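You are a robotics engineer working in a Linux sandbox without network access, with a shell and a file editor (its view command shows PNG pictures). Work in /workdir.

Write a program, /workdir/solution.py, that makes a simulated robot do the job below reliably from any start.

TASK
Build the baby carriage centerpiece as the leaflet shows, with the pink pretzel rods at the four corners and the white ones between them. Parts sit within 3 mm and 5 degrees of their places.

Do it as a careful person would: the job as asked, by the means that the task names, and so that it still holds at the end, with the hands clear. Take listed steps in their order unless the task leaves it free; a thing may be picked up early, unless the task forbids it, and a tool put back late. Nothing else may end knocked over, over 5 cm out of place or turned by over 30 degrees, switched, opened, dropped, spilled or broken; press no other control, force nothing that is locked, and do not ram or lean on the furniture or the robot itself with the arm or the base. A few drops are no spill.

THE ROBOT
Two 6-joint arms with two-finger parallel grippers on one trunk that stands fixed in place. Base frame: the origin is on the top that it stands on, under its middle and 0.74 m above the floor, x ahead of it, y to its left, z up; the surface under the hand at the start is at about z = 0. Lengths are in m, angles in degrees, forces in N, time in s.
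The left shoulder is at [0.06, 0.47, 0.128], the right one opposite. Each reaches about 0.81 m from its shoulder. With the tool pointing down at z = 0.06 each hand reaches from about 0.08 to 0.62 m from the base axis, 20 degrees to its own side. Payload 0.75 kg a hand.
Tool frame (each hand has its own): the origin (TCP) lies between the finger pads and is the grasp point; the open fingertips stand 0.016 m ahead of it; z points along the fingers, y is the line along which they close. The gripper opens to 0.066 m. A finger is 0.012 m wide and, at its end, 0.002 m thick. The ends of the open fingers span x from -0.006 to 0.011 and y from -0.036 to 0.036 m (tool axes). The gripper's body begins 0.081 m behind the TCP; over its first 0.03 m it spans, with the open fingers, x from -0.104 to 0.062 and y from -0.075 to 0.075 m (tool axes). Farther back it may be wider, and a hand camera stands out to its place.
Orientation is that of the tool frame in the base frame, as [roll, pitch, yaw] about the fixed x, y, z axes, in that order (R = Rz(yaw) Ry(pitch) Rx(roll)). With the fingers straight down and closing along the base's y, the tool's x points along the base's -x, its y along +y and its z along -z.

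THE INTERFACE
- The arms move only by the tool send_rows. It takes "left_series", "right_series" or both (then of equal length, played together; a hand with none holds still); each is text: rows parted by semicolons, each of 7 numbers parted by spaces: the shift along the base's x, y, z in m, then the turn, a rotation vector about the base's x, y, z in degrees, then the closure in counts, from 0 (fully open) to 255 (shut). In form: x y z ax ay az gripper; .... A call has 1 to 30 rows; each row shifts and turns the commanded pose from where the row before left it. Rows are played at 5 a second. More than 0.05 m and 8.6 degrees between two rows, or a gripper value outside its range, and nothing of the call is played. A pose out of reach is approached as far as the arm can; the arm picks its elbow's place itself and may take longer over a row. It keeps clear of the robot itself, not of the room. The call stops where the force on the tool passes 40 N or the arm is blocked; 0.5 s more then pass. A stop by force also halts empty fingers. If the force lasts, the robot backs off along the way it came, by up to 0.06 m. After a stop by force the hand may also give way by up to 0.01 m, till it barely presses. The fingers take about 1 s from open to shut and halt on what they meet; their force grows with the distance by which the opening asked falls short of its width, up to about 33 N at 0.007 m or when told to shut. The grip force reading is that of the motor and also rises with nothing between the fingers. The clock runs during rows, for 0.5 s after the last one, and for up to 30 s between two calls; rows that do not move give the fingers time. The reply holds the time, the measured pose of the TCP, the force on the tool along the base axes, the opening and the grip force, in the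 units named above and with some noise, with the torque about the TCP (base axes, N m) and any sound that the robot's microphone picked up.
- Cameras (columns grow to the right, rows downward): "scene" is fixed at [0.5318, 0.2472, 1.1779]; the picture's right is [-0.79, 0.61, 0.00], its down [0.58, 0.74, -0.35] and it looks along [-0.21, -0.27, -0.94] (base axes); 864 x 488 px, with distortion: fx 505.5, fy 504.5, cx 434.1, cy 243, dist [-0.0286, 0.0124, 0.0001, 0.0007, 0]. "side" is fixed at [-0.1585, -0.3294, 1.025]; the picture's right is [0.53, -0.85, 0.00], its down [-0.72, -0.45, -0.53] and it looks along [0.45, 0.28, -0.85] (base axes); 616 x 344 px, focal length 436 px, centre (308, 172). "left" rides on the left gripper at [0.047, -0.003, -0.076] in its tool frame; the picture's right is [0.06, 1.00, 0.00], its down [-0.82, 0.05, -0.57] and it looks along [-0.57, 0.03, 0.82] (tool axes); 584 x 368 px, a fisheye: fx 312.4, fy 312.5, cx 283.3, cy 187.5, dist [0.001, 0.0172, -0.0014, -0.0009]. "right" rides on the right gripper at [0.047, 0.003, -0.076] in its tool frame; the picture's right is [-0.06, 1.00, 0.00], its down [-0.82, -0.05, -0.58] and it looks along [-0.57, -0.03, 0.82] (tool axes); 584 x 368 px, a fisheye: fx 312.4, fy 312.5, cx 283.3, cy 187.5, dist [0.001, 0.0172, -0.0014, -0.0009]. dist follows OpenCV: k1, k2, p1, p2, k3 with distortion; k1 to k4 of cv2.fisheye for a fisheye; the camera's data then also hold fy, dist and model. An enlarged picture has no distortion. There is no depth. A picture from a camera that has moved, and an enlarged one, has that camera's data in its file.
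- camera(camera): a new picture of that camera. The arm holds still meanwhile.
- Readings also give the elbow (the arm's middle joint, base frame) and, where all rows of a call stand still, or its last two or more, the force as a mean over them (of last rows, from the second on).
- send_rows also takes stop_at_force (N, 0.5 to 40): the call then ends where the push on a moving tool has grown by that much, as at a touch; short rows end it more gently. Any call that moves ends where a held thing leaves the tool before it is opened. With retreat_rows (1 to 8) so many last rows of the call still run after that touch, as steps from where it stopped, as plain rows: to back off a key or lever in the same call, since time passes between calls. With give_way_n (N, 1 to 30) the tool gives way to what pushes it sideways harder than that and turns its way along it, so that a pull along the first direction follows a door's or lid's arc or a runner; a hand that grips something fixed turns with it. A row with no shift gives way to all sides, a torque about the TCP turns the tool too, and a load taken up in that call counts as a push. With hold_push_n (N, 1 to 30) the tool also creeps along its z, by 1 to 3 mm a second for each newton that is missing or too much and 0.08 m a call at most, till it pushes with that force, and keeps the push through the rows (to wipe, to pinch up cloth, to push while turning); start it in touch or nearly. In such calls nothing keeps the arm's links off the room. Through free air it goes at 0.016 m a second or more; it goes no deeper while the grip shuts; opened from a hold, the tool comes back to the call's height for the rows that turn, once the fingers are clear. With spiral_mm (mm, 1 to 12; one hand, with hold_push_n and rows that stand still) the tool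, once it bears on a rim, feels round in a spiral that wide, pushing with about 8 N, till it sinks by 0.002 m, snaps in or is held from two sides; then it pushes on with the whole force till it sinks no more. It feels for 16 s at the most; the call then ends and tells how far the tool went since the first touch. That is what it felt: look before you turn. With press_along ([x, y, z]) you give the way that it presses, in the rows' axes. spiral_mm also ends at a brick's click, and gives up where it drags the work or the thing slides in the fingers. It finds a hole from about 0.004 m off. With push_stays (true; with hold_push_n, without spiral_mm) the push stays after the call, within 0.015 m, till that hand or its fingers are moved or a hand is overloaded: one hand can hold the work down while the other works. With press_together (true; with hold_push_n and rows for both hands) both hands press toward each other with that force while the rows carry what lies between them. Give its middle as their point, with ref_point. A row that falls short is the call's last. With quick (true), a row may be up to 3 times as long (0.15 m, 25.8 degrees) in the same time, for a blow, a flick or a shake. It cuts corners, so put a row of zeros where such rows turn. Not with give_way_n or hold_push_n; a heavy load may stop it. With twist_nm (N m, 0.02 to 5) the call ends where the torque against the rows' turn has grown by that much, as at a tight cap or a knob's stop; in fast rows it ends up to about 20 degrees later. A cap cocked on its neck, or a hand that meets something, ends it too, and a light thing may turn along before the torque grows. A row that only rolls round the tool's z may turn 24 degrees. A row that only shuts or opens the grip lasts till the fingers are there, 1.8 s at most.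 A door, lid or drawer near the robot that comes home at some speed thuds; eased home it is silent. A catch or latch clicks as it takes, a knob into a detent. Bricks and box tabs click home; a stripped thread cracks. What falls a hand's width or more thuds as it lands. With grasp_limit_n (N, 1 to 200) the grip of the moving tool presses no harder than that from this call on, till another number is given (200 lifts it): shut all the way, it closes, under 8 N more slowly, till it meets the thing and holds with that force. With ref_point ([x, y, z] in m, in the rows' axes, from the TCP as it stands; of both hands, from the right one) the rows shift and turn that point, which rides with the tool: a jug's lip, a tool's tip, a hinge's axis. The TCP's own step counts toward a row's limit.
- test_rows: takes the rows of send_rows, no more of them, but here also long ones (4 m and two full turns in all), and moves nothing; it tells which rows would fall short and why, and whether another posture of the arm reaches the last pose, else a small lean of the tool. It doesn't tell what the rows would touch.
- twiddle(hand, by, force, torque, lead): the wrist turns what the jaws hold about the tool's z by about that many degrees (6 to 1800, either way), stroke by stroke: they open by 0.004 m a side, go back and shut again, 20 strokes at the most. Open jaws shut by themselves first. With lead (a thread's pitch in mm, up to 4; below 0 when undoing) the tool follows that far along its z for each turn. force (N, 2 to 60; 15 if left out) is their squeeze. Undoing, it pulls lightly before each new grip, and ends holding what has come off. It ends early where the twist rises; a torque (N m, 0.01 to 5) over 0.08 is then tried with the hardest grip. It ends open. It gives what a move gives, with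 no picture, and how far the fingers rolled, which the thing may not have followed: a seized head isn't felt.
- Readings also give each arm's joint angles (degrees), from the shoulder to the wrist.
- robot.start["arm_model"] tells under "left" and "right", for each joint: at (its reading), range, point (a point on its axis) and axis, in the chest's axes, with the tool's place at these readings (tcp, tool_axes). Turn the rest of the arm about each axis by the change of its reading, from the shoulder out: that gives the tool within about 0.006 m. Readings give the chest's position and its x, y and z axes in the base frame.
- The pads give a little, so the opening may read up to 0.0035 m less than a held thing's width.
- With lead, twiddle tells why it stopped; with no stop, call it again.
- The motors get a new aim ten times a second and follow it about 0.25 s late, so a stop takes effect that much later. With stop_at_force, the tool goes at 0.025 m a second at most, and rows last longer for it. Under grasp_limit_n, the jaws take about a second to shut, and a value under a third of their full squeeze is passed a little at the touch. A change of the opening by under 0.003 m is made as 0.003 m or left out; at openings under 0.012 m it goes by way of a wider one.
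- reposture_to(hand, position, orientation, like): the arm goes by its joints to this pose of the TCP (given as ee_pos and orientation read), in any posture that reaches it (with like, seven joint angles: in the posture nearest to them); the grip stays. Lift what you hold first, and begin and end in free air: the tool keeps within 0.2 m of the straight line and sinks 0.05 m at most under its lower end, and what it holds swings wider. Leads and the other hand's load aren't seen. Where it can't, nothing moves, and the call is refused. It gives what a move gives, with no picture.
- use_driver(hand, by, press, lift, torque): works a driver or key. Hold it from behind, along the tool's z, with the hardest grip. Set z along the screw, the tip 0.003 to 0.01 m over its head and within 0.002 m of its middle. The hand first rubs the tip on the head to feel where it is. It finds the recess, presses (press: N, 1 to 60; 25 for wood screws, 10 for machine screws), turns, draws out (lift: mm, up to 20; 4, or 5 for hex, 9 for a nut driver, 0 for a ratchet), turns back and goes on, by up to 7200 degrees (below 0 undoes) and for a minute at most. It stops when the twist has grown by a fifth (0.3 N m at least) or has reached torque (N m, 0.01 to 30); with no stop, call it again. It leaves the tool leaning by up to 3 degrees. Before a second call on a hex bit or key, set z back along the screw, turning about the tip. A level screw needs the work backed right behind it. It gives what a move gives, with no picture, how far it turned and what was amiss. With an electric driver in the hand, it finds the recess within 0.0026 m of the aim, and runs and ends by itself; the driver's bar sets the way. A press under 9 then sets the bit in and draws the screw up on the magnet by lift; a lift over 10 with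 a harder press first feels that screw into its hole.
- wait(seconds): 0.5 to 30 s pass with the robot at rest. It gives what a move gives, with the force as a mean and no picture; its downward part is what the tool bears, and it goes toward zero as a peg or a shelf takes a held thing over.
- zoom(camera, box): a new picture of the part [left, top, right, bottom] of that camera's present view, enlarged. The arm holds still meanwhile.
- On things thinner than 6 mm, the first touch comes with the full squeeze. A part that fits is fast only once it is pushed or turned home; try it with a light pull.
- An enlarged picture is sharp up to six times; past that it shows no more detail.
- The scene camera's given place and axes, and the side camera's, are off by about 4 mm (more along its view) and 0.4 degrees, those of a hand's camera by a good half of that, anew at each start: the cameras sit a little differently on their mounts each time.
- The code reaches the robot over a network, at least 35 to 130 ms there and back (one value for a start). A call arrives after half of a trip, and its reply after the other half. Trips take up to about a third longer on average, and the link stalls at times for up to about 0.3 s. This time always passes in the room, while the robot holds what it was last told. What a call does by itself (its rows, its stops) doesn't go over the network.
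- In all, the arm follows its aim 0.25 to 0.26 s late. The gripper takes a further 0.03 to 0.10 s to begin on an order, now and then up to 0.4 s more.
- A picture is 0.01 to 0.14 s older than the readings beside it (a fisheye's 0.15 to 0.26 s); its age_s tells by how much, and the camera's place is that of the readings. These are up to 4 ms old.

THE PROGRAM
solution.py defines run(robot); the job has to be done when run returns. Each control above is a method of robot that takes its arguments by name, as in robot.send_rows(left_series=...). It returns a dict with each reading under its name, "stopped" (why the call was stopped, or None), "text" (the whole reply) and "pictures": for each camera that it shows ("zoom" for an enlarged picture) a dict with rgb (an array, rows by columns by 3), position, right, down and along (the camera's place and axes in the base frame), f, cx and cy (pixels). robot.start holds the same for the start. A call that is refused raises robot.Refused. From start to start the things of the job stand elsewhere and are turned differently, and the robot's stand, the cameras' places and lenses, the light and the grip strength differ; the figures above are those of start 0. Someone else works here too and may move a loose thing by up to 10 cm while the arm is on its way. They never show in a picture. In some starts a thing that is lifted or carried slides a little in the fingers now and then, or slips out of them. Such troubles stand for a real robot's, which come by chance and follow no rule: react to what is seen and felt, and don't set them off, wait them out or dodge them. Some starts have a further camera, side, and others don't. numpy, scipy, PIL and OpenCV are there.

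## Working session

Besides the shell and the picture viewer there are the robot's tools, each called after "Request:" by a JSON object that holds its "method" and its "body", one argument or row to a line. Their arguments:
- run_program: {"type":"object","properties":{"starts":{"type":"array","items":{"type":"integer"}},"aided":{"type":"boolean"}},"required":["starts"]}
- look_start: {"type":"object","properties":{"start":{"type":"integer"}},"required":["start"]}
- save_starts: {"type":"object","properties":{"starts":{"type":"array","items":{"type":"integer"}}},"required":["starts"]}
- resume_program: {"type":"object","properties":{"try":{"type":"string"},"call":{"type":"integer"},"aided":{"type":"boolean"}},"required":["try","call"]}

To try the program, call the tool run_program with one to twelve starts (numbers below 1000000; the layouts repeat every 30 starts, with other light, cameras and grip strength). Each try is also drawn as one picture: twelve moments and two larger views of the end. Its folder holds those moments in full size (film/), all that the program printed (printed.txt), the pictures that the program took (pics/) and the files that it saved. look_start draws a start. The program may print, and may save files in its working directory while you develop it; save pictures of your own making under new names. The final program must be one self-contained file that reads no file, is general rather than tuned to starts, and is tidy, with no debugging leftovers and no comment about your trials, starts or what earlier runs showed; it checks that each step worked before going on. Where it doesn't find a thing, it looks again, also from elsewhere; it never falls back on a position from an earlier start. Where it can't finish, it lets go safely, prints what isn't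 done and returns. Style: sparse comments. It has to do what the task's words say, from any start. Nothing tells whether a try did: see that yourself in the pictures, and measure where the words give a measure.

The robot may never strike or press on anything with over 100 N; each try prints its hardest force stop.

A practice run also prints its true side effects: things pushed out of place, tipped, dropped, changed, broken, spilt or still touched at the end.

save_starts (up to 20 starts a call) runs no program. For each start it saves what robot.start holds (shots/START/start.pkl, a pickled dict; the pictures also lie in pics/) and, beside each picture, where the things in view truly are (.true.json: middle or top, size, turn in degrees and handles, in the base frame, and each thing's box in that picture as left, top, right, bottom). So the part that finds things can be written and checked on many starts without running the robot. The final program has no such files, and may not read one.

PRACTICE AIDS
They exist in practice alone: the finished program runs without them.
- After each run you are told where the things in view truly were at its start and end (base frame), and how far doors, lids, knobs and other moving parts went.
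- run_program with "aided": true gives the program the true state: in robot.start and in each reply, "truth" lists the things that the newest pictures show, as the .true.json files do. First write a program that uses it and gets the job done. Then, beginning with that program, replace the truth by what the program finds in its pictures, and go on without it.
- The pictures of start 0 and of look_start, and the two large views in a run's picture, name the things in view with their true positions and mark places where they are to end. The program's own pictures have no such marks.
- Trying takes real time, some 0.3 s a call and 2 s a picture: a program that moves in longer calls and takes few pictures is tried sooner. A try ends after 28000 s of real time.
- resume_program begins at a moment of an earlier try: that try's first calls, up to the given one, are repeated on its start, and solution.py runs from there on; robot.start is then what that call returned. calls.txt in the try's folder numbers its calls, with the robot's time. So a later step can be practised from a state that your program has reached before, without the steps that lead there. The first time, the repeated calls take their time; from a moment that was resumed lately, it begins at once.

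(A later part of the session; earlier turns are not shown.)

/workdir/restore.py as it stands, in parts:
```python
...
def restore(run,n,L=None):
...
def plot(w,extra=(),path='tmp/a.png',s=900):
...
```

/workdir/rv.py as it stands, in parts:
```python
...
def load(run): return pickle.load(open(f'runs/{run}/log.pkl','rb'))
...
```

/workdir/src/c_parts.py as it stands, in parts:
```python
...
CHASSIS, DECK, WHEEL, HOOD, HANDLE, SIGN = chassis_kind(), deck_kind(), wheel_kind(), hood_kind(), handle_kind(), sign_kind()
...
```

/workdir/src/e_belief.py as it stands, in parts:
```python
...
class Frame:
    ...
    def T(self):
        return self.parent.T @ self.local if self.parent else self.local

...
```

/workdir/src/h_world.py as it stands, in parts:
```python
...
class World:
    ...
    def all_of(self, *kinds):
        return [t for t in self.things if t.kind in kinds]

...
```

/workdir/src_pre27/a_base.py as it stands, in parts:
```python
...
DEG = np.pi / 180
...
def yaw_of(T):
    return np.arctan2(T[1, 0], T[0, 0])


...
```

```bash
cd /workdir && cat src/i_job.py | tail -n +401; cat src/j_run.py
```

```text
            held += [support for view in views if (support := self.see(view, thing)) is not None]
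            if min(held[1:], default=0) < 0.55 and (self.rethink(views, thing) or max(held) < 0.5 and self.slipped(views, thing)):
                held.append(1)
        for name in (*self.fixed, observer.side):
            if known(sure if name in self.fixed else max(2 * sure, 0.7 * MM)):
                break
            if name == observer.side and (not max(there) or len(plan.watched_from) > 4 or not self.post_observer(plan)):
                break
            if view := self.picture_of(plan, name, margin):
                there.append(see_base(view))
                held.append(self.find(view, thing) or 0)
        trace('watch', np.array(there[1:]), np.array(held[1:]), np.array(plan.misfit()) / MM, self.doubt(base, thing, thing.kind.tips) / MM,
              rotvec(inv(base.T) @ thing.T @ inv(plan.placed)) / DEG)
        if not max(there):
            raise Missing(base)
        if not max(held):
            raise Failed(f'the {thing.kind.name} is not seen in the fingers')

    def post_observer(self, plan):
        """Takes the other hand's camera to where it sees the part go in, each time to another place."""
        def taste(out):
            return 0.8 * (1 - abs(out @ hover[:3, 1])) + 6 * sum(max(out @ u - 0.75, 0) for u in plan.watched_from[-2:])

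        arm, observer, kind, stroke = plan.arm, self.other(plan.arm), plan.thing.kind, plan.seat.stroke
        hover = plan.goal(stroke + 0.016)
        poses = hover, plan.goal(0), plan.goal(0) @ BACK, shift(z=0.06) @ hover
        postures = [q for q in (ik(arm.side, T) for T in poses) if q is not None]
        if not postures:
            raise Failed(f'the seat is out of the {arm.side} arm\'s reach')
        balls = np.concatenate([arm_balls(arm.side, q, self.hand(arm)) for q in postures + [arm.joints]]) + (0, 0, 0, 0.01)
        rest = [t for t in self.things if t is not plan.thing]
        near_tips = kind.points[np.argsort(cdist(kind.points, kind.tips).min(1))[:8]]
        keys = np.r_[apply(plan.goal(stroke + 0.003) @ plan.thing.local, np.r_[kind.tips, kind.tips, near_tips]),
                     apply(plan.goal(0) @ plan.thing.local, (near_tips[::2] + 2 * kind.middle) / 3)]
        scenery = [(t.kind.shape, t.T) for t in rest] + self.masks(arm, postures[0])
        went = not observer.held and self.go_look(observer, keys, (0.2, 0.26, 0.32), 42 if plan.seat.way[2] else 25,
                                                  Room([(t.kind, t.T) for t in rest], balls), scenery, taste)
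        plan.watched_from.append(unit(observer.camera.T[:3, 3] - keys.mean(0)))
        self.make_way(arm, hover, 0.01)
        return went

    def engage(self, plan):
        """Pecks at the seat's mouth until the part's tips are seen to be in."""
        arm, stroke, way = plan.arm, plan.seat.stroke, plan.seat.way
        for _ in range(4):
            aside = np.cross(way, self.chance.normal(size=3)) * min(0.08 * plan.pecks, 0.6) * MM
            # A level axle finds the hole of a wheel that bears on its tip and sweeps down across it.
            level = EZ - way * way[2]
            meant = aside - level * 1.5 * MM
            above, below = aside + plan.lead + level * 2.5 * MM, meant + plan.lead
            for _ in range(3):
                arm.settle(plan.goal(stroke + 0.003, above), 1.0 * MM)
                self.watch(plan, 0.35 * MM)
                if plan.misfit(above)[1] < 1.2 * MM:
                    break
            sweep = [plan.goal(stroke - 0.0015, above), plan.goal(stroke - 0.01, below)]
            arm.glide(*(sweep if level.any() else [plan.goal(stroke - 0.007, below)]), step=0.003, free=False)
            self.slacken(plan.thing)
            self.watch(plan, 0.5 * MM, pushed=0.009)
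            trace('peck', plan.pecks, plan.lead / MM, (plan.misfit()[0] - stroke) / MM)
            plan.pecks += 1
            if plan.misfit()[0] < stroke - 0.003:
                return True
            plan.allow_for(meant)
        return False

    def push_home(self, plan):
        """Pushes an engaged part in; a long way is first tried for a short stretch."""
        for tolerance in mm(1.2, 1.2, 1.5, 2.5):
            before = plan.misfit()[0]
            aim = before - 0.012 if before > 0.045 else -0.0015
            plan.arm.glide(plan.goal(aim, plan.lead), step=0.004, free=False)
            self.slacken(plan.thing)
            self.watch(plan, 0.5 * MM, pushed=max(before - aim, 0.003))
            out, aside = plan.misfit()
            # A camera that looks along the axle cannot tell a wheel's last few millimetres; that is left to the inspection.
            stalled = plan.thing.kind is WHEEL and before - 1 * MM < out < 5 * MM
            if (out < tolerance or stalled) and aside < 3 * MM:
                return True
            if out > plan.seat.stroke - (0.008 if aim > 0 else 0.003):
                break
        return False

    def put(self, plan, engaged=False):
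        """Brings a held part home and lets go; engaged says that it is part of the way in already."""
        arm, thing, seat = plan.arm, plan.thing, plan.seat
        for attempt in range(4):
            try:
                self.post_observer(plan)
                if engaged:
                    self.watch(plan, 0.4 * MM)
                else:
                    if not attempt:
                        self.balks.append((arm, seat, plan.base.T))
                        self.go(arm, plan.goal(seat.stroke + np.clip(seat.headroom, 0.016, 0.046)))
                        self.balks.pop()
                    expected = plan.goal(0)
                    self.slacken(thing)
                    self.watch(plan, 0.8 * MM, wide=True)
                    if differ(expected, plan.goal(0)):
                        raise Failed(f'the {thing.kind.name} or the carriage has shifted')
                    arm.settle(plan.goal(seat.stroke + 0.008), 1.5 * MM)
                    self.watch(plan, 0.3 * MM)
                if (engaged or self.engage(plan)) and self.push_home(plan):
                    return self.release(plan)
            except Dropped:
                raise
            except Failed:
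                self.withdraw(plan)
                raise
            self.withdraw(plan)
            engaged = False
        raise Failed(f'the {thing.kind.name} does not go in')

    def withdraw(self, plan):
        out, aside = plan.misfit()
        left = plan.seat.stroke + 0.016 - out
        if plan.arm.held and left > 0 and aside < 0.03:
            plan.arm.glide(pose(plan.base.T[:3, :3] @ plan.seat.way * left) @ plan.arm.T, step=0.004, free=False)

    def release(self, plan):
        thing, centred = plan.thing, plan.goal(max(plan.misfit()[0], 0))
        thing.reset(plan.base, plan.placed, spread(0.1, 0.1, 0.1, 0.1, 0.1, 0.1))
        thing.seat, thing.placed = plan.seat, plan.placed
        self.unchecked.insert(0, thing)
        self.let_go(plan.arm, plan.grasp.width + (0.02 if thing.kind is SIGN else 0.009), centred)
        self.chassis.loosen(spread(1, 1, 0, 0, 0, 0.5))

    def prop_up(self, sign):
        """Cages a sign that leans in its slot till it stands, as a grip would tip it again on release; returns whether it could."""
        def lean():
            return apply(inv(sign.placed) @ sign.local, HEART) - HEART

        axis = np.abs(lean()[:2]).argmax()
        if abs(lean()[2]) > 2 * MM or abs(lean()[axis]) < 2.5 * MM or abs(yaw_of(inv(sign.placed) @ sign.local)) > 3.5 * DEG:
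            return False
        ways = [(g.cost + 1.5 * sign.shunned.count(g) + self.pick_cost(arm, sign, g, sign.T, self.room(arm, [sign], alone=True)), arm, g)
                for arm in self.arms.values() if not arm.held for g in CAGES[axis]]
        for _, arm, cage in cheapest(ways):
            self.surround(arm, sign, cage)
            sign.shunned.remove(cage)
            off = lean()[axis]
            upright = sign.T @ pose(-np.eye(3)[axis] * (off + np.sign(off) * 0.3 * MM)) @ cage.T
            trace('nudge', axis, lean() / MM, arm.side, float(np.arccos(-cage.T[2, 2]) / DEG))
            self.unchecked.insert(0, sign)
            sign.reset(sign.parent, sign.placed, sign.play())
            arm.open(cage.width + 0.0023)
            arm.glide(upright, step=0.001)
            arm.send(arm.still(10))
            self.let_go(arm, cage.opening, upright)
            return True
        return False

    def off_seat(self, thing):
        """How far and by what angle a part is off its place."""
        kind, T = thing.kind, inv(thing.placed) @ thing.local
        angle = np.linalg.norm(rotvec(T) if kind.spin is None else np.cross(T[:3, :3] @ kind.spin, kind.spin))
        d = apply(thing.local, kind.middle) - apply(thing.placed, kind.middle)
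        return np.linalg.norm(d - thing.seat.way * min(d @ thing.seat.way, 0)), angle

    def inspect(self, thing):
        """Measures where a released part sits; one that seems out of true is measured again from elsewhere."""
        base, tries = thing.parent, thing.setbacks // (2 if thing.kind is SIGN else 1)
        share = (0.75, 0.75, 0.9, 0.9, 1, 1, 1.6)[min(tries, 6)]
        thing.home, found = False, False
        for standing in (True, False):
            thing.reset(base, thing.local, thing.play())
            votes = 0
            for view in self.glances(thing, standing):
                support = self.find(view, thing) if self.see_carriage(view, base) else None
                votes += 0 if support is None else 1 if support else -1
                if votes < -2 or votes > 0 and self.doubt(base, thing, [thing.kind.middle]) < 0.5 * MM:
                    break
            found |= votes > 0
            distance, angle = self.off_seat(thing)
            trace('inspect', thing.kind.name, found, untwist(inv(thing.placed) @ thing.local) / np.r_[[MM] * 3, [DEG] * 3],
                  distance / MM, angle / DEG, 'doubt', self.doubt(base, thing, [thing.kind.middle]) / MM)
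            if votes > 0 and distance < 3 * MM * share and angle < 5 * DEG * share:
                thing.home = True
                return
        if not found:
            raise Missing(thing)
        thing.setbacks += 1

    def shove(self, arm, thing, grasp, track):
        """Slides the carriage over the table."""
        chassis = self.chassis
        self.park(self.other(arm))
        self.close_in(arm, thing, grasp)
        held, drift = inv(chassis.T) @ arm.T, chassis.T @ inv(track[0])
        path = [ik(arm.side, shift(z=0.001) @ blend(drift @ T, T, s) @ held) for T, s in zip(track, np.linspace(0, 1, len(track)))]
        if all(q is not None for q in path):
            arm.follow(path, free=False)
        T = arm.T @ inv(held)
        chassis.reset(None, flat(T[0, 3], T[1, 3], yaw_of(T)), spread(4, 4, 0.1, 0.05, 0.05, 4))
        self.unchecked = [t for t in self.all_of(DECK, WHEEL, thing.kind) if t.seat]
        self.let_go(arm, grasp.opening, arm.T)
        if not self.find(self.picture(arm.side), chassis, True):
            raise Missing(chassis)
        trace('shoved', untwist(inv(track[-1]) @ chassis.T) / np.r_[[MM] * 3, [DEG] * 3])

    def advance(self, steps, fresh):
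        """Does the next thing for the first of these steps: moves the carriage, moves a part, or fits one.

        Returns whether there was anything to do.
        """
        kind, seats = steps[0]
        things = self.loose(kind)
        if kind is SIGN and things[0].seat and things[0].setbacks % 7 and self.prop_up(things[0]):
            return True
        picks = self.picks(things)
        if picks and (plan := self.touch_up(picks)):
            self.grip(plan.arm, plan.thing, plan.grasp)
            self.put(plan, engaged=True)
            return True
        plan = self.plan(picks, [things[0].seat] if things[0].seat else seats)
        cost = plan.cost if plan else np.inf
        if cost > 4 and kind in (HOOD, HANDLE) and isinstance(things[0].parent, Arm):
            return False
        if (fresh or cost > 4) and self.shoves < 12 and (shove := self.better_station(steps, cost > 4)):
            self.shoves += 1
            if not fresh:
                self.census()
            self.shove(*shove)
            return True
        for thing in [t for t in things if not t.parent and cost > 5 and t.setbacks < 4]:
            for total, arm, grasp, T in self.detour(thing, seats):
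                trace('detour', kind.name, cost, total, T[:2, 3])
                if total + 1 < cost:
                    thing.setbacks += 1
                    self.take(arm, thing, grasp)
                    self.lay_down(arm, T)
                    return True
        if plan:
            trace('plan', kind.name, plan.arm.side, float(cost), plan.seat.T[:3, 3] / MM, 'tilt', float(np.arccos(-plan.grasp.T[2, 2]) / DEG))
            if not plan.arm.held:
                self.take(plan.arm, plan.thing, plan.grasp)
            self.put(plan)
        return bool(plan)

    def work_on(self, steps, fresh):
        """Keeps to the leaflet's order, unless a part is hemmed in by those that come after it."""
        if fresh:
            self.census()
        if self.advance(steps, fresh):
            return
        thing = self.loose(steps[0][0])[0]
        if isinstance(thing.parent, Arm):
            return self.set_aside(thing.parent)
        if not thing.setbacks or not any(self.advance(steps[k:], False) for k in range(1, len(steps))):
            raise Stuck(thing)

    def recover(self, trouble):
        thing = trouble.thing
        thing.setbacks += 1
        if isinstance(trouble, Dropped):
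            fell, (parent, local, thing.seat) = thing.T, thing.origin
            thing.parent.held = None
            thing.reset(parent, local, 0 * ON_TABLE)
            if parent and self.confirm(thing):
                return
            thing.reset(None, fell, ON_TABLE)
        self.refind(thing.root)
        if thing.parent and not self.confirm(thing):
            self.refind(thing)

    def open_steps(self):
        """The leaflet's steps that are not done, grouped by what the arms can do without moving the carriage."""
        left = 1 if self.all_of(DECK)[0].local[0, 0] > 0 else -1
        stages = BODY_STEPS, [DECK_STEP], [WHEEL_STEPS[left]], [WHEEL_STEPS[-left], *TOP_STEPS]
        stages = [[(kind, self.free(seats)) for kind, seats in stage if self.free(seats)] for stage in stages]
        return [steps for steps in stages if steps]

    def build(self):
        for arm in self.arms.values():
            self.calibrate_mount(arm)
        self.survey()
        left, troubles, reviewed, trouble = np.inf, 0, False, None
        for _ in range(90):
            try:
                if isinstance(trouble, (Missing, Dropped)):
                    self.recover(trouble)
                trouble = None
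                if not self.all_of(PINK_ROD):
                    self.sort_rods()
                while self.unchecked:
                    if self.unchecked[0].seat:
                        self.inspect(self.unchecked[0])
                    self.unchecked.pop(0)
                if stages := self.open_steps():
                    count = sum(map(len, stages))
                    fresh, left, reviewed = count < left, min(left, count), False
                    held = [arm.held.kind for arm in self.arms.values() if arm.held]
                    begun = [steps[k:] for steps in stages for k, (kind, _) in enumerate(steps) if kind in held]
                    self.work_on((begun or stages)[0], fresh)
                elif reviewed:
                    return
                else:
                    self.unchecked, reviewed = self.all_of(WHEEL, HOOD, HANDLE, WHITE_ROD, PINK_ROD, SIGN), True
            except Failed as error:
                trace('TROUBLE', str(error))
                trouble, troubles = error, troubles + (6 if isinstance(error, Stuck) else 1)
                if troubles > 24:
                    raise
        raise Failed('the parts do not stay in place')


def run(robot):
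    builder = Builder(robot)
    try:
        builder.build()
    except (Failed, robot.Refused) as error:
        print(f'Stopped: {error}.')
    for arm in builder.arms.values():
        with suppress(Failed, robot.Refused):
            if arm.held:
                builder.set_aside(arm)
    with suppress(Failed, robot.Refused):
        builder.park_both()
    left = [f'{kind.name} ({len(seats)})' for steps in builder.open_steps() for kind, seats in steps]
    print('Not in place: ' + ', '.join(left) + '.' if left else 'The carriage is built.')
```

```bash
cd /workdir && grep -n -i -E "hood|TROUBLE|shove" runs/028_start164/trace.txt | cut -c1-260 | head -60; cat restore.py; cat rv.py
```

```text
6:15 14s survey scene hood 0.74
13:24 14s shove [ 0.24 -0.  ] -135.0 left chassis [0.11 0.79 0.   3.09] [0.   0.3  0.   0.11]
17:42 64s shoved [-2.73  4.55 -0.    0.   -0.    1.94]
112:267 363s shove [ 0.28 -0.  ] -117.0 left deck [1.01 5.15 1.01 5.15] [0.56 0.89 0.56 0.89]
116:284 403s shoved [ 2.99 -4.2   0.   -0.    0.   -1.03]
144:357 516s shove [ 0.32 -0.  ] 63.0 right deck [12.   12.   12.   12.   12.    3.27  0.5   0.65  0.66  1.96  0.64  0.75  3.09  3.09  0.44] [ 0.57  0.89  0.57  0.89 12.    2.37  0.07  0.64  0.64  0.88  0.58  0.64  1.86  2.03  0.3 ]
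148:378 595s shoved [-1.85  2.06 -0.    0.   -0.    2.15]
182:460 745s TROUBLE there is no way to fit the hood
183:465 761s refind scene hood [0.47 0.8 ]
369:889 1441s TROUBLE there is no way to fit the hood
370:894 1457s refind scene hood [0.47 0.87]
372:894 1457s TROUBLE there is no way to fit the hood
373:897 1457s refind scene hood [0.47 0.71]
375:897 1457s TROUBLE there is no way to fit the hood
376:899 1457s refind scene hood [0.47 0.77]
378:899 1457s TROUBLE there is no way to fit the hood
"""restore(run,n): a Builder whose things are as believed at call n of a logged run"""
from state import *
def restore(run,n,L=None):
    L=L or load(run);f=[e[2] for e in L if e[0]=='fit' and e[1]<=n][-1]
    last=[e[2] for e in L if e[0]=='locate' and e[1]<=n]
    w=Builder(Fake(0));w.things=[]
    for nm,T in f['things']:
        if nm=='kitchen': w.kitchen=w.add(KITCHEN,None,ortho(T),spread(0,4,0,0,0,0));continue
        t=w.add(KINDS[nm],None,ortho(T),spread(.3,.3,.3,.2,.2,.2))
        t.rest=min(t.kind.rests,key=lambda R:np.linalg.norm(R[2,:3]-t.T[2,:3]))
    for stage in (BODY_STEPS,[DECK_STEP],WHEEL_STEPS.values(),TOP_STEPS):
        for kind,seats in stage:
            for s in seats:
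                base=w.all_of(s.base)[0]
                for t in w.all_of(kind):
                    if not t.parent and np.linalg.norm(apply(t.T,kind.middle)-apply(base.T@s.T,kind.middle))<.012:
                        loc=inv(base.T)@t.T;t.reset(base,loc,spread(.3,.3,.3,.2,.2,.2));t.seat,t.home=s,True
                        t.placed=min((s.T@S for S in kind.turns+[turn(EZ,np.pi)]*(kind is DECK)),key=lambda P:gap(P,loc)[1])
    for rack,parts in STOCK.items():
        r=w.all_of(rack)[0]
        for t in w.things:
            if not t.parent and t is not r and any(np.linalg.norm((r.T@T)[:3,3]-t.T[:3,3])<.008 for _,T in parts): t.reset(r,inv(r.T)@t.T,spread(.3,.3,.3,.2,.2,.2))
    for a in w.arms.values(): a.q=PARKED.copy()
    w.chance,w.unchecked,w.shoves=np.random.default_rng(0),[],0
    return w
def plot(w,extra=(),path='tmp/a.png',s=900):
    im=np.full((int(.8*s),int(1.3*s),3),255,np.uint8);P=lambda p:(int((.65-p[1])*s),int((.7-p[0])*s))
    for k,T,col in [(t.kind,t.T,(0,0,0)) for t in w.things]+[(k,T,(0,0,255)) for k,T in extra]:
        for b in k.boxes:
            c=apply(T,np.array([(x,y,z) for x in b[0] for y in b[1] for z in b[2]]));h=cv2.convexHull(np.array([P(p) for p in c]))
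            cv2.polylines(im,[h],True,col,1)
    for sh in SHOULDER.values(): cv2.circle(im,P(sh),8,(255,0,0),2)
    return im
"""./py rv.py RUN n1 n2 ... [s=scale c=cols]: overlays of the fits made on those pictures"""
from dev import *
KINDS={k.name:k for k in globals().values() if isinstance(k,Kind)}
def load(run): return pickle.load(open(f'runs/{run}/log.pkl','rb'))
def picn(run,L,n):
    fs=sorted((f for f in glob.glob(f'runs/{run}/pics/*.png') if not os.path.basename(f).startswith('000')),key=lambda f:int(os.path.basename(f).split('_')[0]))
    ns=[e[1] for e in L if e[0]=='call' and e[2] in('camera','zoom')]
    return lv(fs[len(fs)-len(ns)+ns.index(n)])
def overlay(run,L,n,size=584,raw=False):
    n=max(e[1] for e in L if e[0]=='call' and e[2] in('camera','zoom') and e[1]<=n)
    v=picn(run,L,n);fs=[e[2] for e in L if e[0] in('fit','locate') and e[1]==n];sc=size/v.size[0]
    im=cv2.resize(v.rgb[:,:,::-1].copy(),None,fx=sc,fy=sc,interpolation=cv2.INTER_AREA if sc<1 else cv2.INTER_CUBIC);txt=f'{n}'
    for k,f in enumerate(fs):
        v.T=f['camT'];col=[(255,0,0),(0,200,0),(0,0,255),(255,0,255),(0,255,255)][k%5]
        txt+=f" {f['kind'][:7]} {f['support']:.2f}/{f['count']}"
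        if raw: continue
        oth=[(KINDS[nm].shape,T.astype(float)) for j,(nm,T) in enumerate(f['things']) if j!=f['idx']]+[(hand_mask(a[2]),fk(s,a[0]+a[1])) for s,a in f['arms'].items()]
        for p in Edges(KINDS[f['kind']].shape,f['T'],v,oth,step=5/sc).uv: cv2.circle(im,tuple(int(x) for x in((p+.5)*sc-.5)*16),14,col,-1,cv2.LINE_AA,4)
    cv2.putText(im,txt,(3,14),0,.45,(0,0,0),3);cv2.putText(im,txt,(3,14),0,.45,(0,255,255),1)
    return im
def tile(ims,cols,path='tmp/a.png'):
    h=max(i.shape[0] for i in ims);w=max(i.shape[1] for i in ims);rows=[]
    for r in range(0,len(ims),cols):
        h=max(i.shape[0] for i in ims[r:r+cols]);row=np.zeros((h,w*min(cols,len(ims)),3),np.uint8)
        for k,i in enumerate(ims[r:r+cols]): row[:i.shape[0],k*w:k*w+i.shape[1]]=i
        rows.append(row)
    cv2.imwrite(path,np.vstack(rows))
if __name__=='__main__':
    if os.path.exists('tmp/a.png'): os.remove('tmp/a.png')
    o=dict(a.split('=') for a in sys.argv[1:] if '=' in a);ims=[]
    for a in sys.argv[1:]:
        if 'start' in a: run=a;L=load(run)
        elif '=' not in a: ims.append(overlay(run,L,int(a),int(o.get('s',500)),'raw' in o))
    tile(ims,int(o.get('c',3)))
```

```bash
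cd /workdir && cat > tmp/t90.py <<'E'
from restore import *
run='028_start164';L=load(run)
for e in L:
    if e[0]=='locate' and e[2]['kind']=='hood':
        f=e[2];T=f['T'];print(e[1],round(f['support'],2),f['count'],T[:3,3].round(3),'zaxis',T[:3,2].round(2),'xaxis',T[:3,0].round(2))
w=restore(run,460,L)
h=w.all_of(HOOD)[0];print(h.T.round(3))
for t in w.things:
    if not t.parent: print(t.kind.name,t.T[:3,3].round(3),round(yaw_of(t.T)/DEG))
cv2.imwrite('tmp/b.png',plot(w))
E
./py tmp/t90.py; ./py rv.py 028_start164 15 465 894 s=500 c=3
```

```text
13 0.53 390 [ 0.28 -0.19  0.02] zaxis [ 0.63 -0.78  0.04] xaxis [ 0.04 -0.02 -1.  ]
13 0.43 399 [ 0.3  -0.22 -0.  ] zaxis [-0.01 -0.02  1.  ] xaxis [-0.64  0.77  0.01]
13 0.37 422 [ 0.3  -0.21  0.01] zaxis [-0.01 -0.01  1.  ] xaxis [-0.76 -0.65 -0.01]
13 0.33 425 [ 0.29 -0.21  0.  ] zaxis [-0.01 -0.03  1.  ] xaxis [0.79 0.61 0.03]
13 0.37 430 [ 0.3  -0.22  0.01] zaxis [-0.03  0.    1.  ] xaxis [-0.63  0.78 -0.02]
13 0.46 376 [ 0.28 -0.19  0.02] zaxis [ 0.63 -0.78 -0.02] xaxis [-0.    0.02 -1.  ]
13 0.34 458 [ 0.28 -0.23  0.05] zaxis [ 0.75  0.66 -0.05] xaxis [-0.04 -0.03 -1.  ]
13 0.3 474 [ 0.32 -0.2   0.04] zaxis [-0.79 -0.62  0.02] xaxis [-0.02  0.   -1.  ]
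14 0.75 25 [0.76 0.17 0.03] zaxis [-1.   -0.08 -0.  ] xaxis [ 0. -0. -1.]
14 0.0 0 [ 0.72  0.2  -0.  ] zaxis [0. 0. 1.] xaxis [ 0.99  0.12 -0.  ]
14 0.26 22 [0.76 0.19 0.03] zaxis [-1.    0.06 -0.  ] xaxis [ 0. -0. -1.]
14 0.72 29 [ 0.73  0.17 -0.01] zaxis [-0.  0.  1.] xaxis [1.   0.08 0.  ]
14 0.0 0 [0.75 0.2  0.03] zaxis [-0.99 -0.12  0.  ] xaxis [-0. -0. -1.]
14 0.74 27 [ 0.73  0.19 -0.01] zaxis [-0.  0.  1.] xaxis [1.   0.07 0.  ]
15 0.76 23 [0.75 0.22 0.03] zaxis [-1.   -0.08  0.  ] xaxis [-0. -0. -1.]
15 0.8 25 [ 0.72  0.21 -0.  ] zaxis [0. 0. 1.] xaxis [ 1.    0.08 -0.  ]
464 0.81 23 [0.76 0.19 0.03] zaxis [-1.   -0.08 -0.  ] xaxis [ 0. -0. -1.]
464 0.7 25 [0.75 0.22 0.03] zaxis [-1.   -0.08 -0.  ] xaxis [ 0. -0. -1.]
464 0.0 0 [ 0.72  0.21 -0.  ] zaxis [ 0. -0.  1.] xaxis [0.99 0.12 0.  ]
464 0.0 0 [ 0.72  0.18 -0.  ] zaxis [ 0. -0.  1.] xaxis [0.99 0.12 0.  ]
464 0.7 29 [ 0.72  0.19 -0.  ] zaxis [-0.  0.  1.] xaxis [1.   0.08 0.  ]
464 0.7 29 [ 0.72  0.21 -0.  ] zaxis [-0.  0.  1.] xaxis [1.   0.08 0.  ]
464 0.0 0 [0.75 0.21 0.03] zaxis [-0.99 -0.12 -0.  ] xaxis [-0.  0. -1.]
464 0.0 0 [0.75 0.18 0.03] zaxis [-0.99 -0.12 -0.  ] xaxis [-0.  0. -1.]
465 0.87 49 [ 0.73  0.28 -0.  ] zaxis [0. 0. 1.] xaxis [-1.   -0.08  0.  ]
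465 0.0 0 [ 0.71  0.28 -0.  ] zaxis [ 0. -0.  1.] xaxis [-0.98 -0.18 -0.  ]
465 0.78 23 [0.75 0.24 0.03] zaxis [-1.   -0.09 -0.  ] xaxis [ 0. -0. -1.]
465 0.0 0 [ 0.73  0.24 -0.  ] zaxis [ 0. -0.  1.] xaxis [-1.   -0.06 -0.  ]
465 0.81 51 [0.7  0.28 0.03] zaxis [ 1.    0.08 -0.  ] xaxis [-0. -0. -1.]
465 0.0 0 [0.68 0.28 0.03] zaxis [0.98 0.18 0.  ] xaxis [-0.  0. -1.]
465 0.67 30 [ 0.72  0.24 -0.  ] zaxis [-0.  0.  1.] xaxis [1.   0.08 0.  ]
465 0.86 49 [0.7  0.24 0.03] zaxis [ 1.    0.08 -0.  ] xaxis [-0. -0. -1.]
894 0.81 23 [0.75 0.2  0.03] zaxis [-1.   -0.08 -0.  ] xaxis [ 0. -0. -1.]
894 0.83 23 [0.76 0.18 0.03] zaxis [-1.   -0.08 -0.  ] xaxis [ 0. -0. -1.]
894 0.0 0 [ 0.72  0.21 -0.  ] zaxis [ 0. -0.  1.] xaxis [0.99 0.12 0.  ]
894 0.87 47 [ 0.74  0.17 -0.  ] zaxis [0. 0. 1.] xaxis [-1.   -0.08  0.  ]
894 0.74 27 [ 0.72  0.2  -0.  ] zaxis [-0.  0.  1.] xaxis [1.   0.08 0.  ]
894 0.76 28 [ 0.72  0.18 -0.  ] zaxis [-0.  0.  1.] xaxis [1.   0.08 0.  ]
894 0.0 0 [0.75 0.21 0.03] zaxis [-0.99 -0.12 -0.  ] xaxis [-0.  0. -1.]
894 0.84 50 [0.71 0.17 0.03] zaxis [ 1.    0.08 -0.  ] xaxis [-0. -0. -1.]
896 0.49 429 [ 0.28 -0.18  0.03] zaxis [ 0.63 -0.78  0.04] xaxis [ 0.04 -0.01 -1.  ]
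896 0.37 432 [ 0.29 -0.21  0.02] zaxis [-0.   -0.02  1.  ] xaxis [-0.76 -0.65 -0.02]
896 0.4 400 [ 0.3  -0.21 -0.  ] zaxis [-0.   -0.03  1.  ] xaxis [-0.64  0.77  0.02]
896 0.33 434 [ 0.29 -0.21  0.01] zaxis [-0.02 -0.03  1.  ] xaxis [0.79 0.62 0.03]
896 0.36 439 [ 0.3  -0.21  0.02] zaxis [-0.04  0.    1.  ] xaxis [-0.63  0.77 -0.02]
896 0.31 486 [ 0.28 -0.23  0.04] zaxis [ 0.74  0.68 -0.03] xaxis [-0.04  0.   -1.  ]
896 0.43 384 [ 0.28 -0.19  0.02] zaxis [ 0.63 -0.77 -0.01] xaxis [ 0.01  0.02 -1.  ]
896 0.28 389 [ 0.32 -0.19  0.02] zaxis [-0.76 -0.65 -0.  ] xaxis [-0.01  0.01 -1.  ]
897 0.86 23 [0.76 0.18 0.03] zaxis [-1.   -0.08 -0.  ] xaxis [ 0. -0. -1.]
897 0.77 24 [0.75 0.2  0.03] zaxis [-1.   -0.08 -0.  ] xaxis [ 0. -0. -1.]
897 0.0 0 [ 0.72  0.21 -0.  ] zaxis [ 0. -0.  1.] xaxis [0.99 0.12 0.  ]
897 0.77 26 [ 0.72  0.18 -0.  ] zaxis [-0.  0.  1.] xaxis [1.   0.08 0.  ]
897 0.75 28 [ 0.72  0.2  -0.  ] zaxis [-0.  0.  1.] xaxis [1.   0.08 0.  ]
897 0.0 0 [0.75 0.21 0.03] zaxis [-0.99 -0.12 -0.  ] xaxis [-0.  0. -1.]
899 0.81 23 [0.76 0.18 0.03] zaxis [-1.   -0.08 -0.  ] xaxis [ 0. -0. -1.]
899 0.79 24 [0.75 0.2  0.03] zaxis [-1.   -0.08 -0.  ] xaxis [ 0. -0. -1.]
899 0.0 0 [ 0.72  0.21 -0.  ] zaxis [ 0. -0.  1.] xaxis [0.99 0.12 0.  ]
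899 0.77 26 [ 0.72  0.18 -0.  ] zaxis [-0.  0.  1.] xaxis [1.   0.08 0.  ]
899 0.75 28 [ 0.72  0.2  -0.  ] zaxis [-0.  0.  1.] xaxis [1.   0.08 0.  ]
899 0.0 0 [0.75 0.21 0.03] zaxis [-0.99 -0.12 -0.  ] xaxis [-0.  0. -1.]
[[ 1.   -0.08 -0.    0.72]
 [ 0.08  1.    0.    0.19]
 [ 0.   -0.    1.   -0.  ]
 [ 0.    0.    0.    1.  ]]
kitchen [ 0. -0.  0.] 0
leaflet [0.55 0.08 0.01] 5
chassis [ 0.32 -0.   -0.  ] 65
panel rack [0.39 0.28 0.  ] -86
rod rack [ 0.34 -0.38 -0.  ] -97
hood [ 0.72  0.19 -0.  ] 5
handle [ 0.15 -0.2   0.  ] 77
```

View /workdir/tmp/a.png

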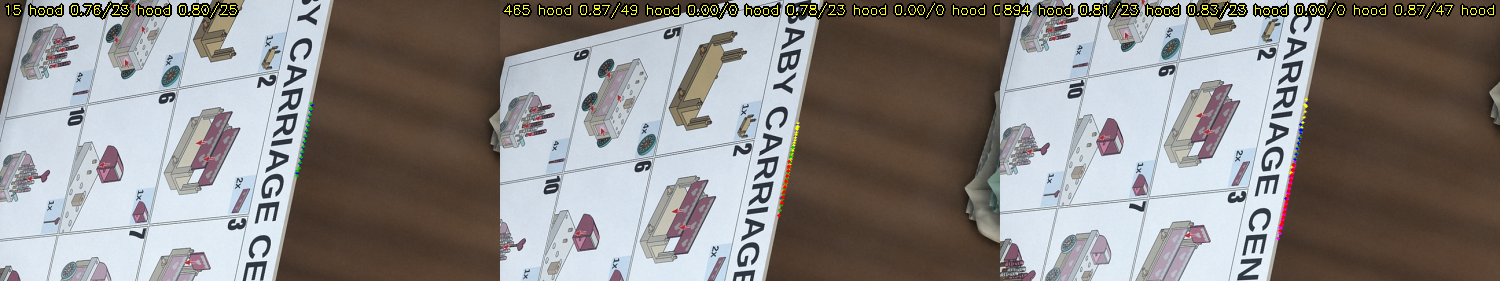

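View /workdir/tmp/b.png

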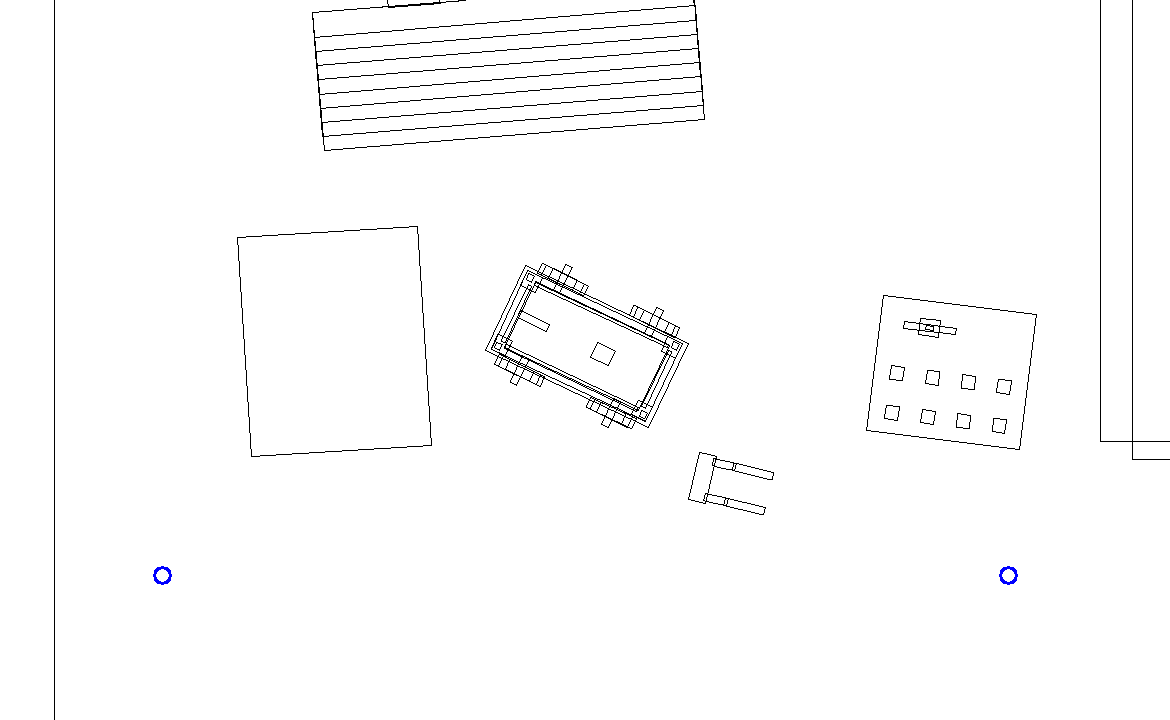

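```bash
cd /workdir; sed -n 150,360p src/b_vision.py; cat src/d_search.py
```

```text
    def cast(self, eye, D):
        """Nearest hit of the unit rays D from eye: distance, paint and normal."""
        best, paint, normal = np.full(len(D), np.inf), np.zeros(len(D), int), np.zeros((len(D), 3))

        def near(centre, radius):
            c = centre - eye
            along = D @ c
            return np.flatnonzero((c @ c - along ** 2 < radius ** 2) & (along > -radius))

        def take(rows, hit, t, n, p):
            hit &= (t > 1e-4) & (t < best[rows])
            best[rows[hit]], paint[rows[hit]], normal[rows[hit]] = t[hit], p, n[hit]

        with np.errstate(all='ignore'):
            for n, d, p, c in self.hulls:
                mid = c.mean(0)
                rows = near(mid, np.linalg.norm(c - mid, axis=1).max() * 1.01)
                if len(rows):
                    rate = D[rows] @ n.T
                    t = (d - n @ eye) / rate
                    enter = np.where(rate < 0, t, -np.inf)
                    t0 = enter.max(1)
                    take(rows, t0 <= np.where(rate >= 0, t, np.inf).min(1), t0, n[enter.argmax(1)], p)
            for a, b, r0, r1, p in self.tubes:
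                length = np.linalg.norm(b - a)
                rows = near((a + b) / 2, np.hypot(length / 2, max(r0, r1)) * 1.01)
                if not len(rows):
                    continue
                k, o, d = (b - a) / length, eye - a, D[rows]
                oz, dz, taper = o @ k, d @ k, (r1 - r0) / length
                op, dp, ro = o - oz * k, d - dz[:, None] * k, r0 + taper * (o @ k)
                A, B = (dp ** 2).sum(1) - (taper * dz) ** 2, dp @ op - ro * taper * dz
                t = (-B - np.sqrt(B * B - A * (op @ op - ro * ro))) / A
                z = oz + t * dz
                take(rows, (z >= 0) & (z <= length), t, unit(unit(op + t[:, None] * dp) - taper * k), p)
                for z, r, sign in ((0, r0, -1), (length, r1, 1)):
                    t = (z - oz) / dz
                    hit = (((op + t[:, None] * dp) ** 2).sum(1) <= r * r) & (sign * dz < 0)
                    take(rows, hit, t, np.tile(sign * k, (len(rows), 1)), p)
        return best, paint, normal

    def edge_points(self, eye, pitch):
        """Points on all lines and outlines, about pitch radians apart as seen from eye."""
        lines = list(self.lines)
        for a, b, r0, r1, w in self.outlines:
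            length = np.linalg.norm(b - a)
            k = (b - a) / length
            z = (eye - a) @ k
            out = eye - a - z * k
            c = (r0 + (r1 - r0) / length * z) / max(np.linalg.norm(out), 1e-9)
            if abs(c) < 1:
                for sign in (1, -1):
                    n = c * unit(out) + sign * np.sqrt(1 - c * c) * np.cross(k, unit(out))
                    lines.append((a + r0 * n, b + r1 * n, w))
        A, B, W = (np.array(x) for x in zip(*lines))
        span = np.linalg.norm(unit(A - eye) - unit(B - eye), axis=1) / pitch
        marks = np.r_[0, np.cumsum(span)]
        at = np.arange(0.5, marks[-1])
        i = np.searchsorted(marks, at) - 1
        return A[i] + ((at - marks[i]) / span[i])[:, None] * (B - A)[i], unit(B - A)[i], W[i]


def cast_all(things, eye, D):
    best, paint, normal = np.full(len(D), np.inf), np.zeros(len(D), int), np.zeros((len(D), 3))
    for shape, T in things:
        centre, radius = shape.bounds
        c = apply(T, centre) - eye
        rows = np.flatnonzero(c @ c - np.maximum(D @ c, 0) ** 2 < radius ** 2)
        if len(rows):
            t, p, n = shape.cast(apply(inv(T), eye), D[rows] @ T[:3, :3])
            hit = t < best[rows]
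            best[rows[hit]], paint[rows[hit]], normal[rows[hit]] = t[hit], p[hit], n[hit] @ T[:3, :3].T
    return best, paint, normal


# ---------------------------------------------------------------- fitting shapes to edges

class Edges:
    """The visible edge points of a shape in one view."""

    def __init__(self, shape, T, view, others=(), step=5.0):
        eye = view.T[:3, 3]
        P, along, weight = shape.edge_points(apply(inv(T), eye), step / view.f)
        keep = view.inside(view.pixels(apply(T, P)), 4) & ((apply(T, P) - eye) @ view.T[:3, 2] > 0.01)
        P, along, weight = P[keep], along[keep], weight[keep]
        depth = np.linalg.norm(apply(T, P) - eye, axis=1)
        ray = unit(apply(T, P) - eye)
        across = unit(np.cross(ray, along @ T[:3, :3].T))
        n, lean = len(P), max(0.8 / view.f, 0.0004)
        t, paint, normal = cast_all([(shape, T), *others], eye, unit(np.r_[ray + lean * across, ray - lean * across]))
        t, paint, normal = t.reshape(2, n), paint.reshape(2, n), normal.reshape(2, n, 3)
        slack = 0.0006 + depth * lean / np.maximum(np.abs((normal * ray).sum(2)), 0.08) * 2.4
        jump = np.abs(np.minimum(t[0], 9) - np.minimum(t[1], 9)) > slack.sum(0) + 0.002
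        crease = (normal[0] * normal[1]).sum(1) < 0.8
        keep = (t > depth - slack).all(0) & (t < depth + slack).any(0) & ((paint != ROBOT) | (t > depth + 0.004)).all(0)
        keep &= (paint[0] != paint[1]) | jump | crease
        self.view, self.P, self.along, self.paint = view, P[keep], along[keep], paint[:, keep]
        self.across, self.depth = across[keep], depth[keep]
        self.weight = (weight * np.where(paint[0] != paint[1], 1.0, 0.6))[keep]
        self.place(T)

    def place(self, T):
        W = apply(T, self.P)
        self.uv = self.view.pixels(W)
        tangent = unit(self.view.pixels(W + 1e-4 * self.along @ T[:3, :3].T) - self.uv)
        self.normal = np.c_[-tangent[:, 1], tangent[:, 0]]
        self.normal *= np.sign(((self.view.pixels(W + 1e-4 * self.across) - self.uv) * self.normal).sum(1))[:, None]
        g = np.stack([((self.view.pixels(W + 1e-5 * T[:3, k]) - self.uv) * self.normal).sum(1) for k in range(3)], 1) / 1e-5
        self.J = np.c_[g, np.cross(self.P, g)]

    def blur(self, cov):
        """How many pixels the edges may lie off, given the pose's covariance."""
        return 2 * np.percentile(np.sqrt(np.einsum('ij,jk,ik->i', self.J, cov, self.J)), 85)

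    def strength(self, uv, blur, normal=None):
        """Edge strength across the model's edges at the pixels uv (points by places by 2)."""
        n = (self.normal if normal is None else normal)[:, None, None, :].astype(np.float32)
        gx, gy = (sample(g, uv) for g in self.view.slope(blur))
        across, along = gx * n[..., 0] + gy * n[..., 1], gx * n[..., 1] - gy * n[..., 0]
        g = np.sqrt(np.maximum((across ** 2).sum(2) - 3 * (along ** 2).sum(2), 0))
        return g * (1 - 0.9 * (np.einsum('ijk,ik->ij', across, CONTRAST[self.paint[0], self.paint[1]]) < 0))

    def peaks(self, reach, blur):
        """Offsets in pixels and merits of the best few edges along each point's normal."""
        stride = max(1.0, blur / 1.5)
        d = np.arange(-np.ceil(reach / stride) - 1, np.ceil(reach / stride) + 2) * stride
        g = self.strength(self.uv[:, None] + d[None, :, None] * self.normal[:, None], blur)
        a, b, c = g[:, :-2], g[:, 1:-1], g[:, 2:]
        merit = np.where((b > a) & (b >= c), b * b / (b * b + 1), 0)
        offset = d[1:-1] + stride * 0.5 * (a - c) / np.minimum(a - 2 * b + c, -1e-6)
        top = np.argsort(-merit - 1e-3 * b * (merit > 0), axis=1)[:, :4]
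        return np.take_along_axis(offset, top, 1), np.take_along_axis(merit, top, 1)


def contrast_table():
    """For each pair of paints, the colour direction (light, red, yellow) in which the first exceeds the second."""
    table = np.zeros((12, 12, 3), np.float32)
    rules = [(TEAL, (0, WOOD, DOWEL, WHITE, PINK, BOARD), (0, -1, 0)), (PINK, (WOOD, DOWEL, BOARD), (0, 0.5, -1)),
             (PINK, (WHITE,), (0, 1, 0)), (PINK, (0,), (0, 1, -1)), (WHITE, (0, DARK, BOARD), (1, 0, -0.3)),
             (WHITE, (DOWEL, CRUST, WOOD), (0, -0.3, -1)), (BOARD, (DARK,), (1, 0, 0)), (WOOD, (DOWEL,), (0, -1, 0)),
             (COATING, (CRUST,), (0.5, 0, -1))]
    for a, others, direction in rules:
        for b in others:
            table[a, b], table[b, a] = direction, np.negative(direction)
    return table


CONTRAST = contrast_table()


class Fit:
    """A shape's pose, refined on the edges in some views; cov is that of the mean pose, in the shape's frame."""

    def __init__(self, shape, T, views, cov, others=(), reach=2 * MM, mean=None):
        self.T, mean = T, T if mean is None else mean
        prior = np.linalg.inv(cov)
        self.support, self.count = 0.0, 0
        for stage, part in enumerate((1.0, 0.45, 0.2, 0.0, 0.0)):
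            if stage in (0, 2, 4):
                self.edges = [e for e in (Edges(shape, self.T, v, others) for v in views) if len(e.P) > 3]
            if not self.edges:
                return
            found = []
            for e in self.edges:
                e.place(self.T)
                scale = e.view.f / np.median(e.depth)
                px = np.clip(max(part * reach, 0.5 * MM) * scale, 2.5, 40)
                found.append((*e.peaks(px * 1.3, 1.0 if px < 12 else 2.0), np.full(len(e.P), px), e.view.f / e.depth))
            offset, merit, px, scale = (np.concatenate(x) for x in zip(*found))
            J, weight = (np.concatenate([getattr(e, k) for e in self.edges]) for k in ('J', 'weight'))
            x, drift = np.zeros(6), untwist(inv(mean) @ self.T)
            for width in (0.6, 0.45, 0.35, 0.28, 0.28):
                sigma = (px * width)[:, None]
                vote = merit * np.exp(-0.5 * ((offset - (J @ x)[:, None]) / sigma) ** 2)
                total = vote.sum(1)
                trust, seen = weight * total / (total + 0.25), (vote * offset).sum(1) / (total + 1e-9)
                w = trust / (sigma[:, 0] ** 2 * 4)
                x = np.linalg.solve(J.T @ (J * w[:, None]) + prior, J.T @ (w * seen) - prior @ drift)
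            self.T = self.T @ twist(x)
        hit = (merit * np.exp(-0.5 * ((offset - (J @ x)[:, None]) / np.maximum(1.2, 0.2 * MM * scale[:, None])) ** 2)).max(1)
        weight = weight * (1 - 0.75 * np.concatenate([sample(e.view.glare, e.uv) for e in self.edges]))
        self.count, self.support = len(J), float(hit @ weight / weight.sum())
        # Neighbouring points share their errors, so all of them count as a few dozen only.
        w = trust / (0.4 ** 2 + (0.00012 * scale) ** 2) * 30 / (trust.sum() + 120)
        self.info = J.T @ (J * w[:, None])
        self.pull = J.T @ (w * (seen + J @ drift))


def spread(*sigmas):
    """Covariance from three sigmas in mm and three in degrees."""
    return np.diag((np.array(sigmas, float) * np.r_[[MM] * 3, [DEG] * 3]) ** 2)


def shift_search(shape, T, view, reach, others=(), count=1):
    """The poses, turned about the camera by up to reach pixels, at which most edges are found, with their scores."""
    e = Edges(shape, T, view, others, step=9.0)
    if len(e.P) < 8:
        return []
    stride = max(1.5, reach / 16)
    grid = np.arange(-reach, reach + 0.1, stride)
    d = np.stack(np.meshgrid(grid, grid), -1).reshape(-1, 2)
    rows = np.linspace(0, len(e.P) - 1, min(len(e.P), 300)).astype(int)
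    e.paint, normal = e.paint[:, rows], e.normal[rows]
    g = e.strength(e.uv[rows, None] + d[None], float(np.clip(round(stride * 0.7), 1, 4)), normal) ** 2
    score = (e.weight[rows] @ (g / (g + 2))).reshape(len(grid), -1) / (e.weight[rows].sum() + 5)
    tops = np.flatnonzero(score == ndimage.maximum_filter(score, 3))
    centre, eye = apply(T, e.P.mean(0)), view.T[:3, 3]
    axes = view.T[:3, :2].T
    rate = np.stack([view.pixels(centre + np.cross(a, centre - eye) * 1e-4)[0] - view.pixels(centre)[0] for a in axes], 1) / 1e-4
    best = tops[np.argsort(-score.flat[tops])[:count]]
    return [(score.flat[k], pose(eye, rot(np.linalg.solve(rate, d[k]) @ axes)) @ pose(-eye) @ T) for k in best]


# ---------------------------------------------------------------- searching a picture for things on the table

CELL, LEVEL = 0.0025, 0.008
TINTS = {TEAL: (0, -1, 0), PINK: (0, 0.45, -0.8), WHITE: (0.6, 0, -0.4)}


class Template:
    """Edge and colour samples of a shape as seen from above."""

    def __init__(self, shape):
        centre, radius = shape.bounds
        self.centre, self.radius = np.r_[centre[:2], 0], np.linalg.norm((shape.corners() - centre)[:, :2], axis=1).max()
        eye = self.centre + (0.001, 0.002, 3.0)
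        view = View(dict(rgb=np.zeros((1600, 1600, 3), np.uint8), position=eye, right=EX, down=-EY, along=-EZ, f=8000, cx=800, cy=800))
        e = Edges(shape, np.eye(4), view, step=8)
        rows = np.flatnonzero(np.abs(e.along[:, 2]) < 0.9)
        rows = rows[np.unique(np.linspace(0, len(rows) - 1, 110).astype(int))]
        self.edges = [(p - self.centre, np.arctan2(n[1], n[0]), tuple(CONTRAST[a, b]))
                      for p, n, a, b in zip(e.P[rows], e.across[rows], *e.paint[:, rows])]
        spots = self.centre + np.c_[np.random.default_rng(0).uniform(-radius, radius, (6000, 2)), np.zeros(6000)]
        t, paint, _ = shape.cast(eye, unit(spots - eye))
        hits = eye + unit(spots - eye) * np.minimum(t, 9)[:, None] - self.centre
        self.spots = [(hits[i], p) for p in TINTS for i in np.flatnonzero(paint == p)[:min(24, (paint == p).sum() // 3)]]


class Ground:
    """A picture laid out on level planes over a patch of the table."""

    def __init__(self, view, low, high):
        self.view, self.eye, self.low, self.high = view, view.T, low, high
        c = np.log(view.rgb.astype(np.float32) + 24) @ OPPONENTS
        self.colours = cv2.GaussianBlur(c, (0, 0), max(0.5, 0.4 * CELL * view.f / max(view.T[2, 3], 0.2)))

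    def plane(self, xs, ys, z):
        """The colours on a plane, and their gradients."""
        X, Y = np.meshgrid(xs, ys, indexing='ij')
        self.view.T = self.eye
        uv = self.view.pixels(np.c_[X.ravel(), Y.ravel(), np.full(X.size, z)]).reshape(X.shape + (2,))
        c = cv2.remap(self.colours, uv.astype(np.float32), None, cv2.INTER_LINEAR, borderMode=cv2.BORDER_REPLICATE)
        seen = self.view.inside(uv, 1)
        gx, gy = (cv2.Sobel(c, -1, i, 1 - i, ksize=3, scale=1 / (8 * 0.03)) * seen[..., None] for i in (0, 1))
        return (c - np.median(c[seen][::7], 0) if seen.any() else c) * seen[..., None], gx, gy

    @staticmethod
    def edge_map(gx, gy, sector, contrast):
        c, s = float(np.cos(sector * np.pi / 12)), float(np.sin(sector * np.pi / 12))
        across, along = gx * c + gy * s, gx * s - gy * c
        g = np.maximum(cv2.transform(across * across - 3 * along * along, np.ones((1, 3))), 0)
        if any(contrast):
            g *= cv2.transform(across, np.array([contrast], float)) > 0
        return cv2.dilate((g / (g + 2) * 255).astype(np.uint8), np.ones((2, 2), np.uint8))

    def search(self, template, count):
        """The best few poses on the table, each with a score from 0 to 1."""
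        m, found = int(template.radius / CELL) + 2, []
        xs, ys = (np.arange(a - m * CELL, b + m * CELL, CELL) for a, b in zip(self.low, self.high))
        nx, ny = len(xs) - 2 * m, len(ys) - 2 * m
        yaws = np.linspace(0, 2 * np.pi, int(np.clip(template.radius / CELL * 3.2, 36, 150)), endpoint=False)
        scores = np.zeros((len(yaws), nx, ny), np.uint16)

        def vote(k, p, layer):
            i, j = m + np.round(rot(EZ * yaws[k])[:2] @ p / CELL).astype(int)
            scores[k] += layer[i:i + nx, j:j + ny]

        for level in {round(p[2] / LEVEL) for p, *_ in template.edges + template.spots}:
            (colours, gx, gy), maps = self.plane(xs, ys, level * LEVEL), {}
            for p, angle, contrast in [e for e in template.edges if round(e[0][2] / LEVEL) == level]:
                for k, yaw in enumerate(yaws):
                    key = round((angle + yaw) / np.pi * 12) % (24 if any(contrast) else 12), contrast
                    if key not in maps:
                        maps[key] = self.edge_map(gx, gy, *key)
                    vote(k, p, maps[key])
            for p, paint in [s for s in template.spots if round(s[0][2] / LEVEL) == level]:
                if paint not in maps:
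                    maps[paint] = (np.clip(colours @ np.float32(TINTS[paint]) / 0.4, 0, 1) * 255).astype(np.uint8)
                for k in range(len(yaws)):
                    vote(k, p, maps[paint])
        for _ in range(count):
            k, i, j = np.unravel_index(scores.argmax(), scores.shape)
            T = flat(xs[i + m], ys[j + m], yaws[k]) @ pose(-template.centre)
            found.append((scores[k, i, j] / (255 * len(template.edges + template.spots)), T))
            near = (k + np.arange(-(len(yaws) // 14), len(yaws) // 14 + 1)) % len(yaws)
            scores[near, max(i - 6, 0):i + 7, max(j - 6, 0):j + 7] = 0
        return found
```

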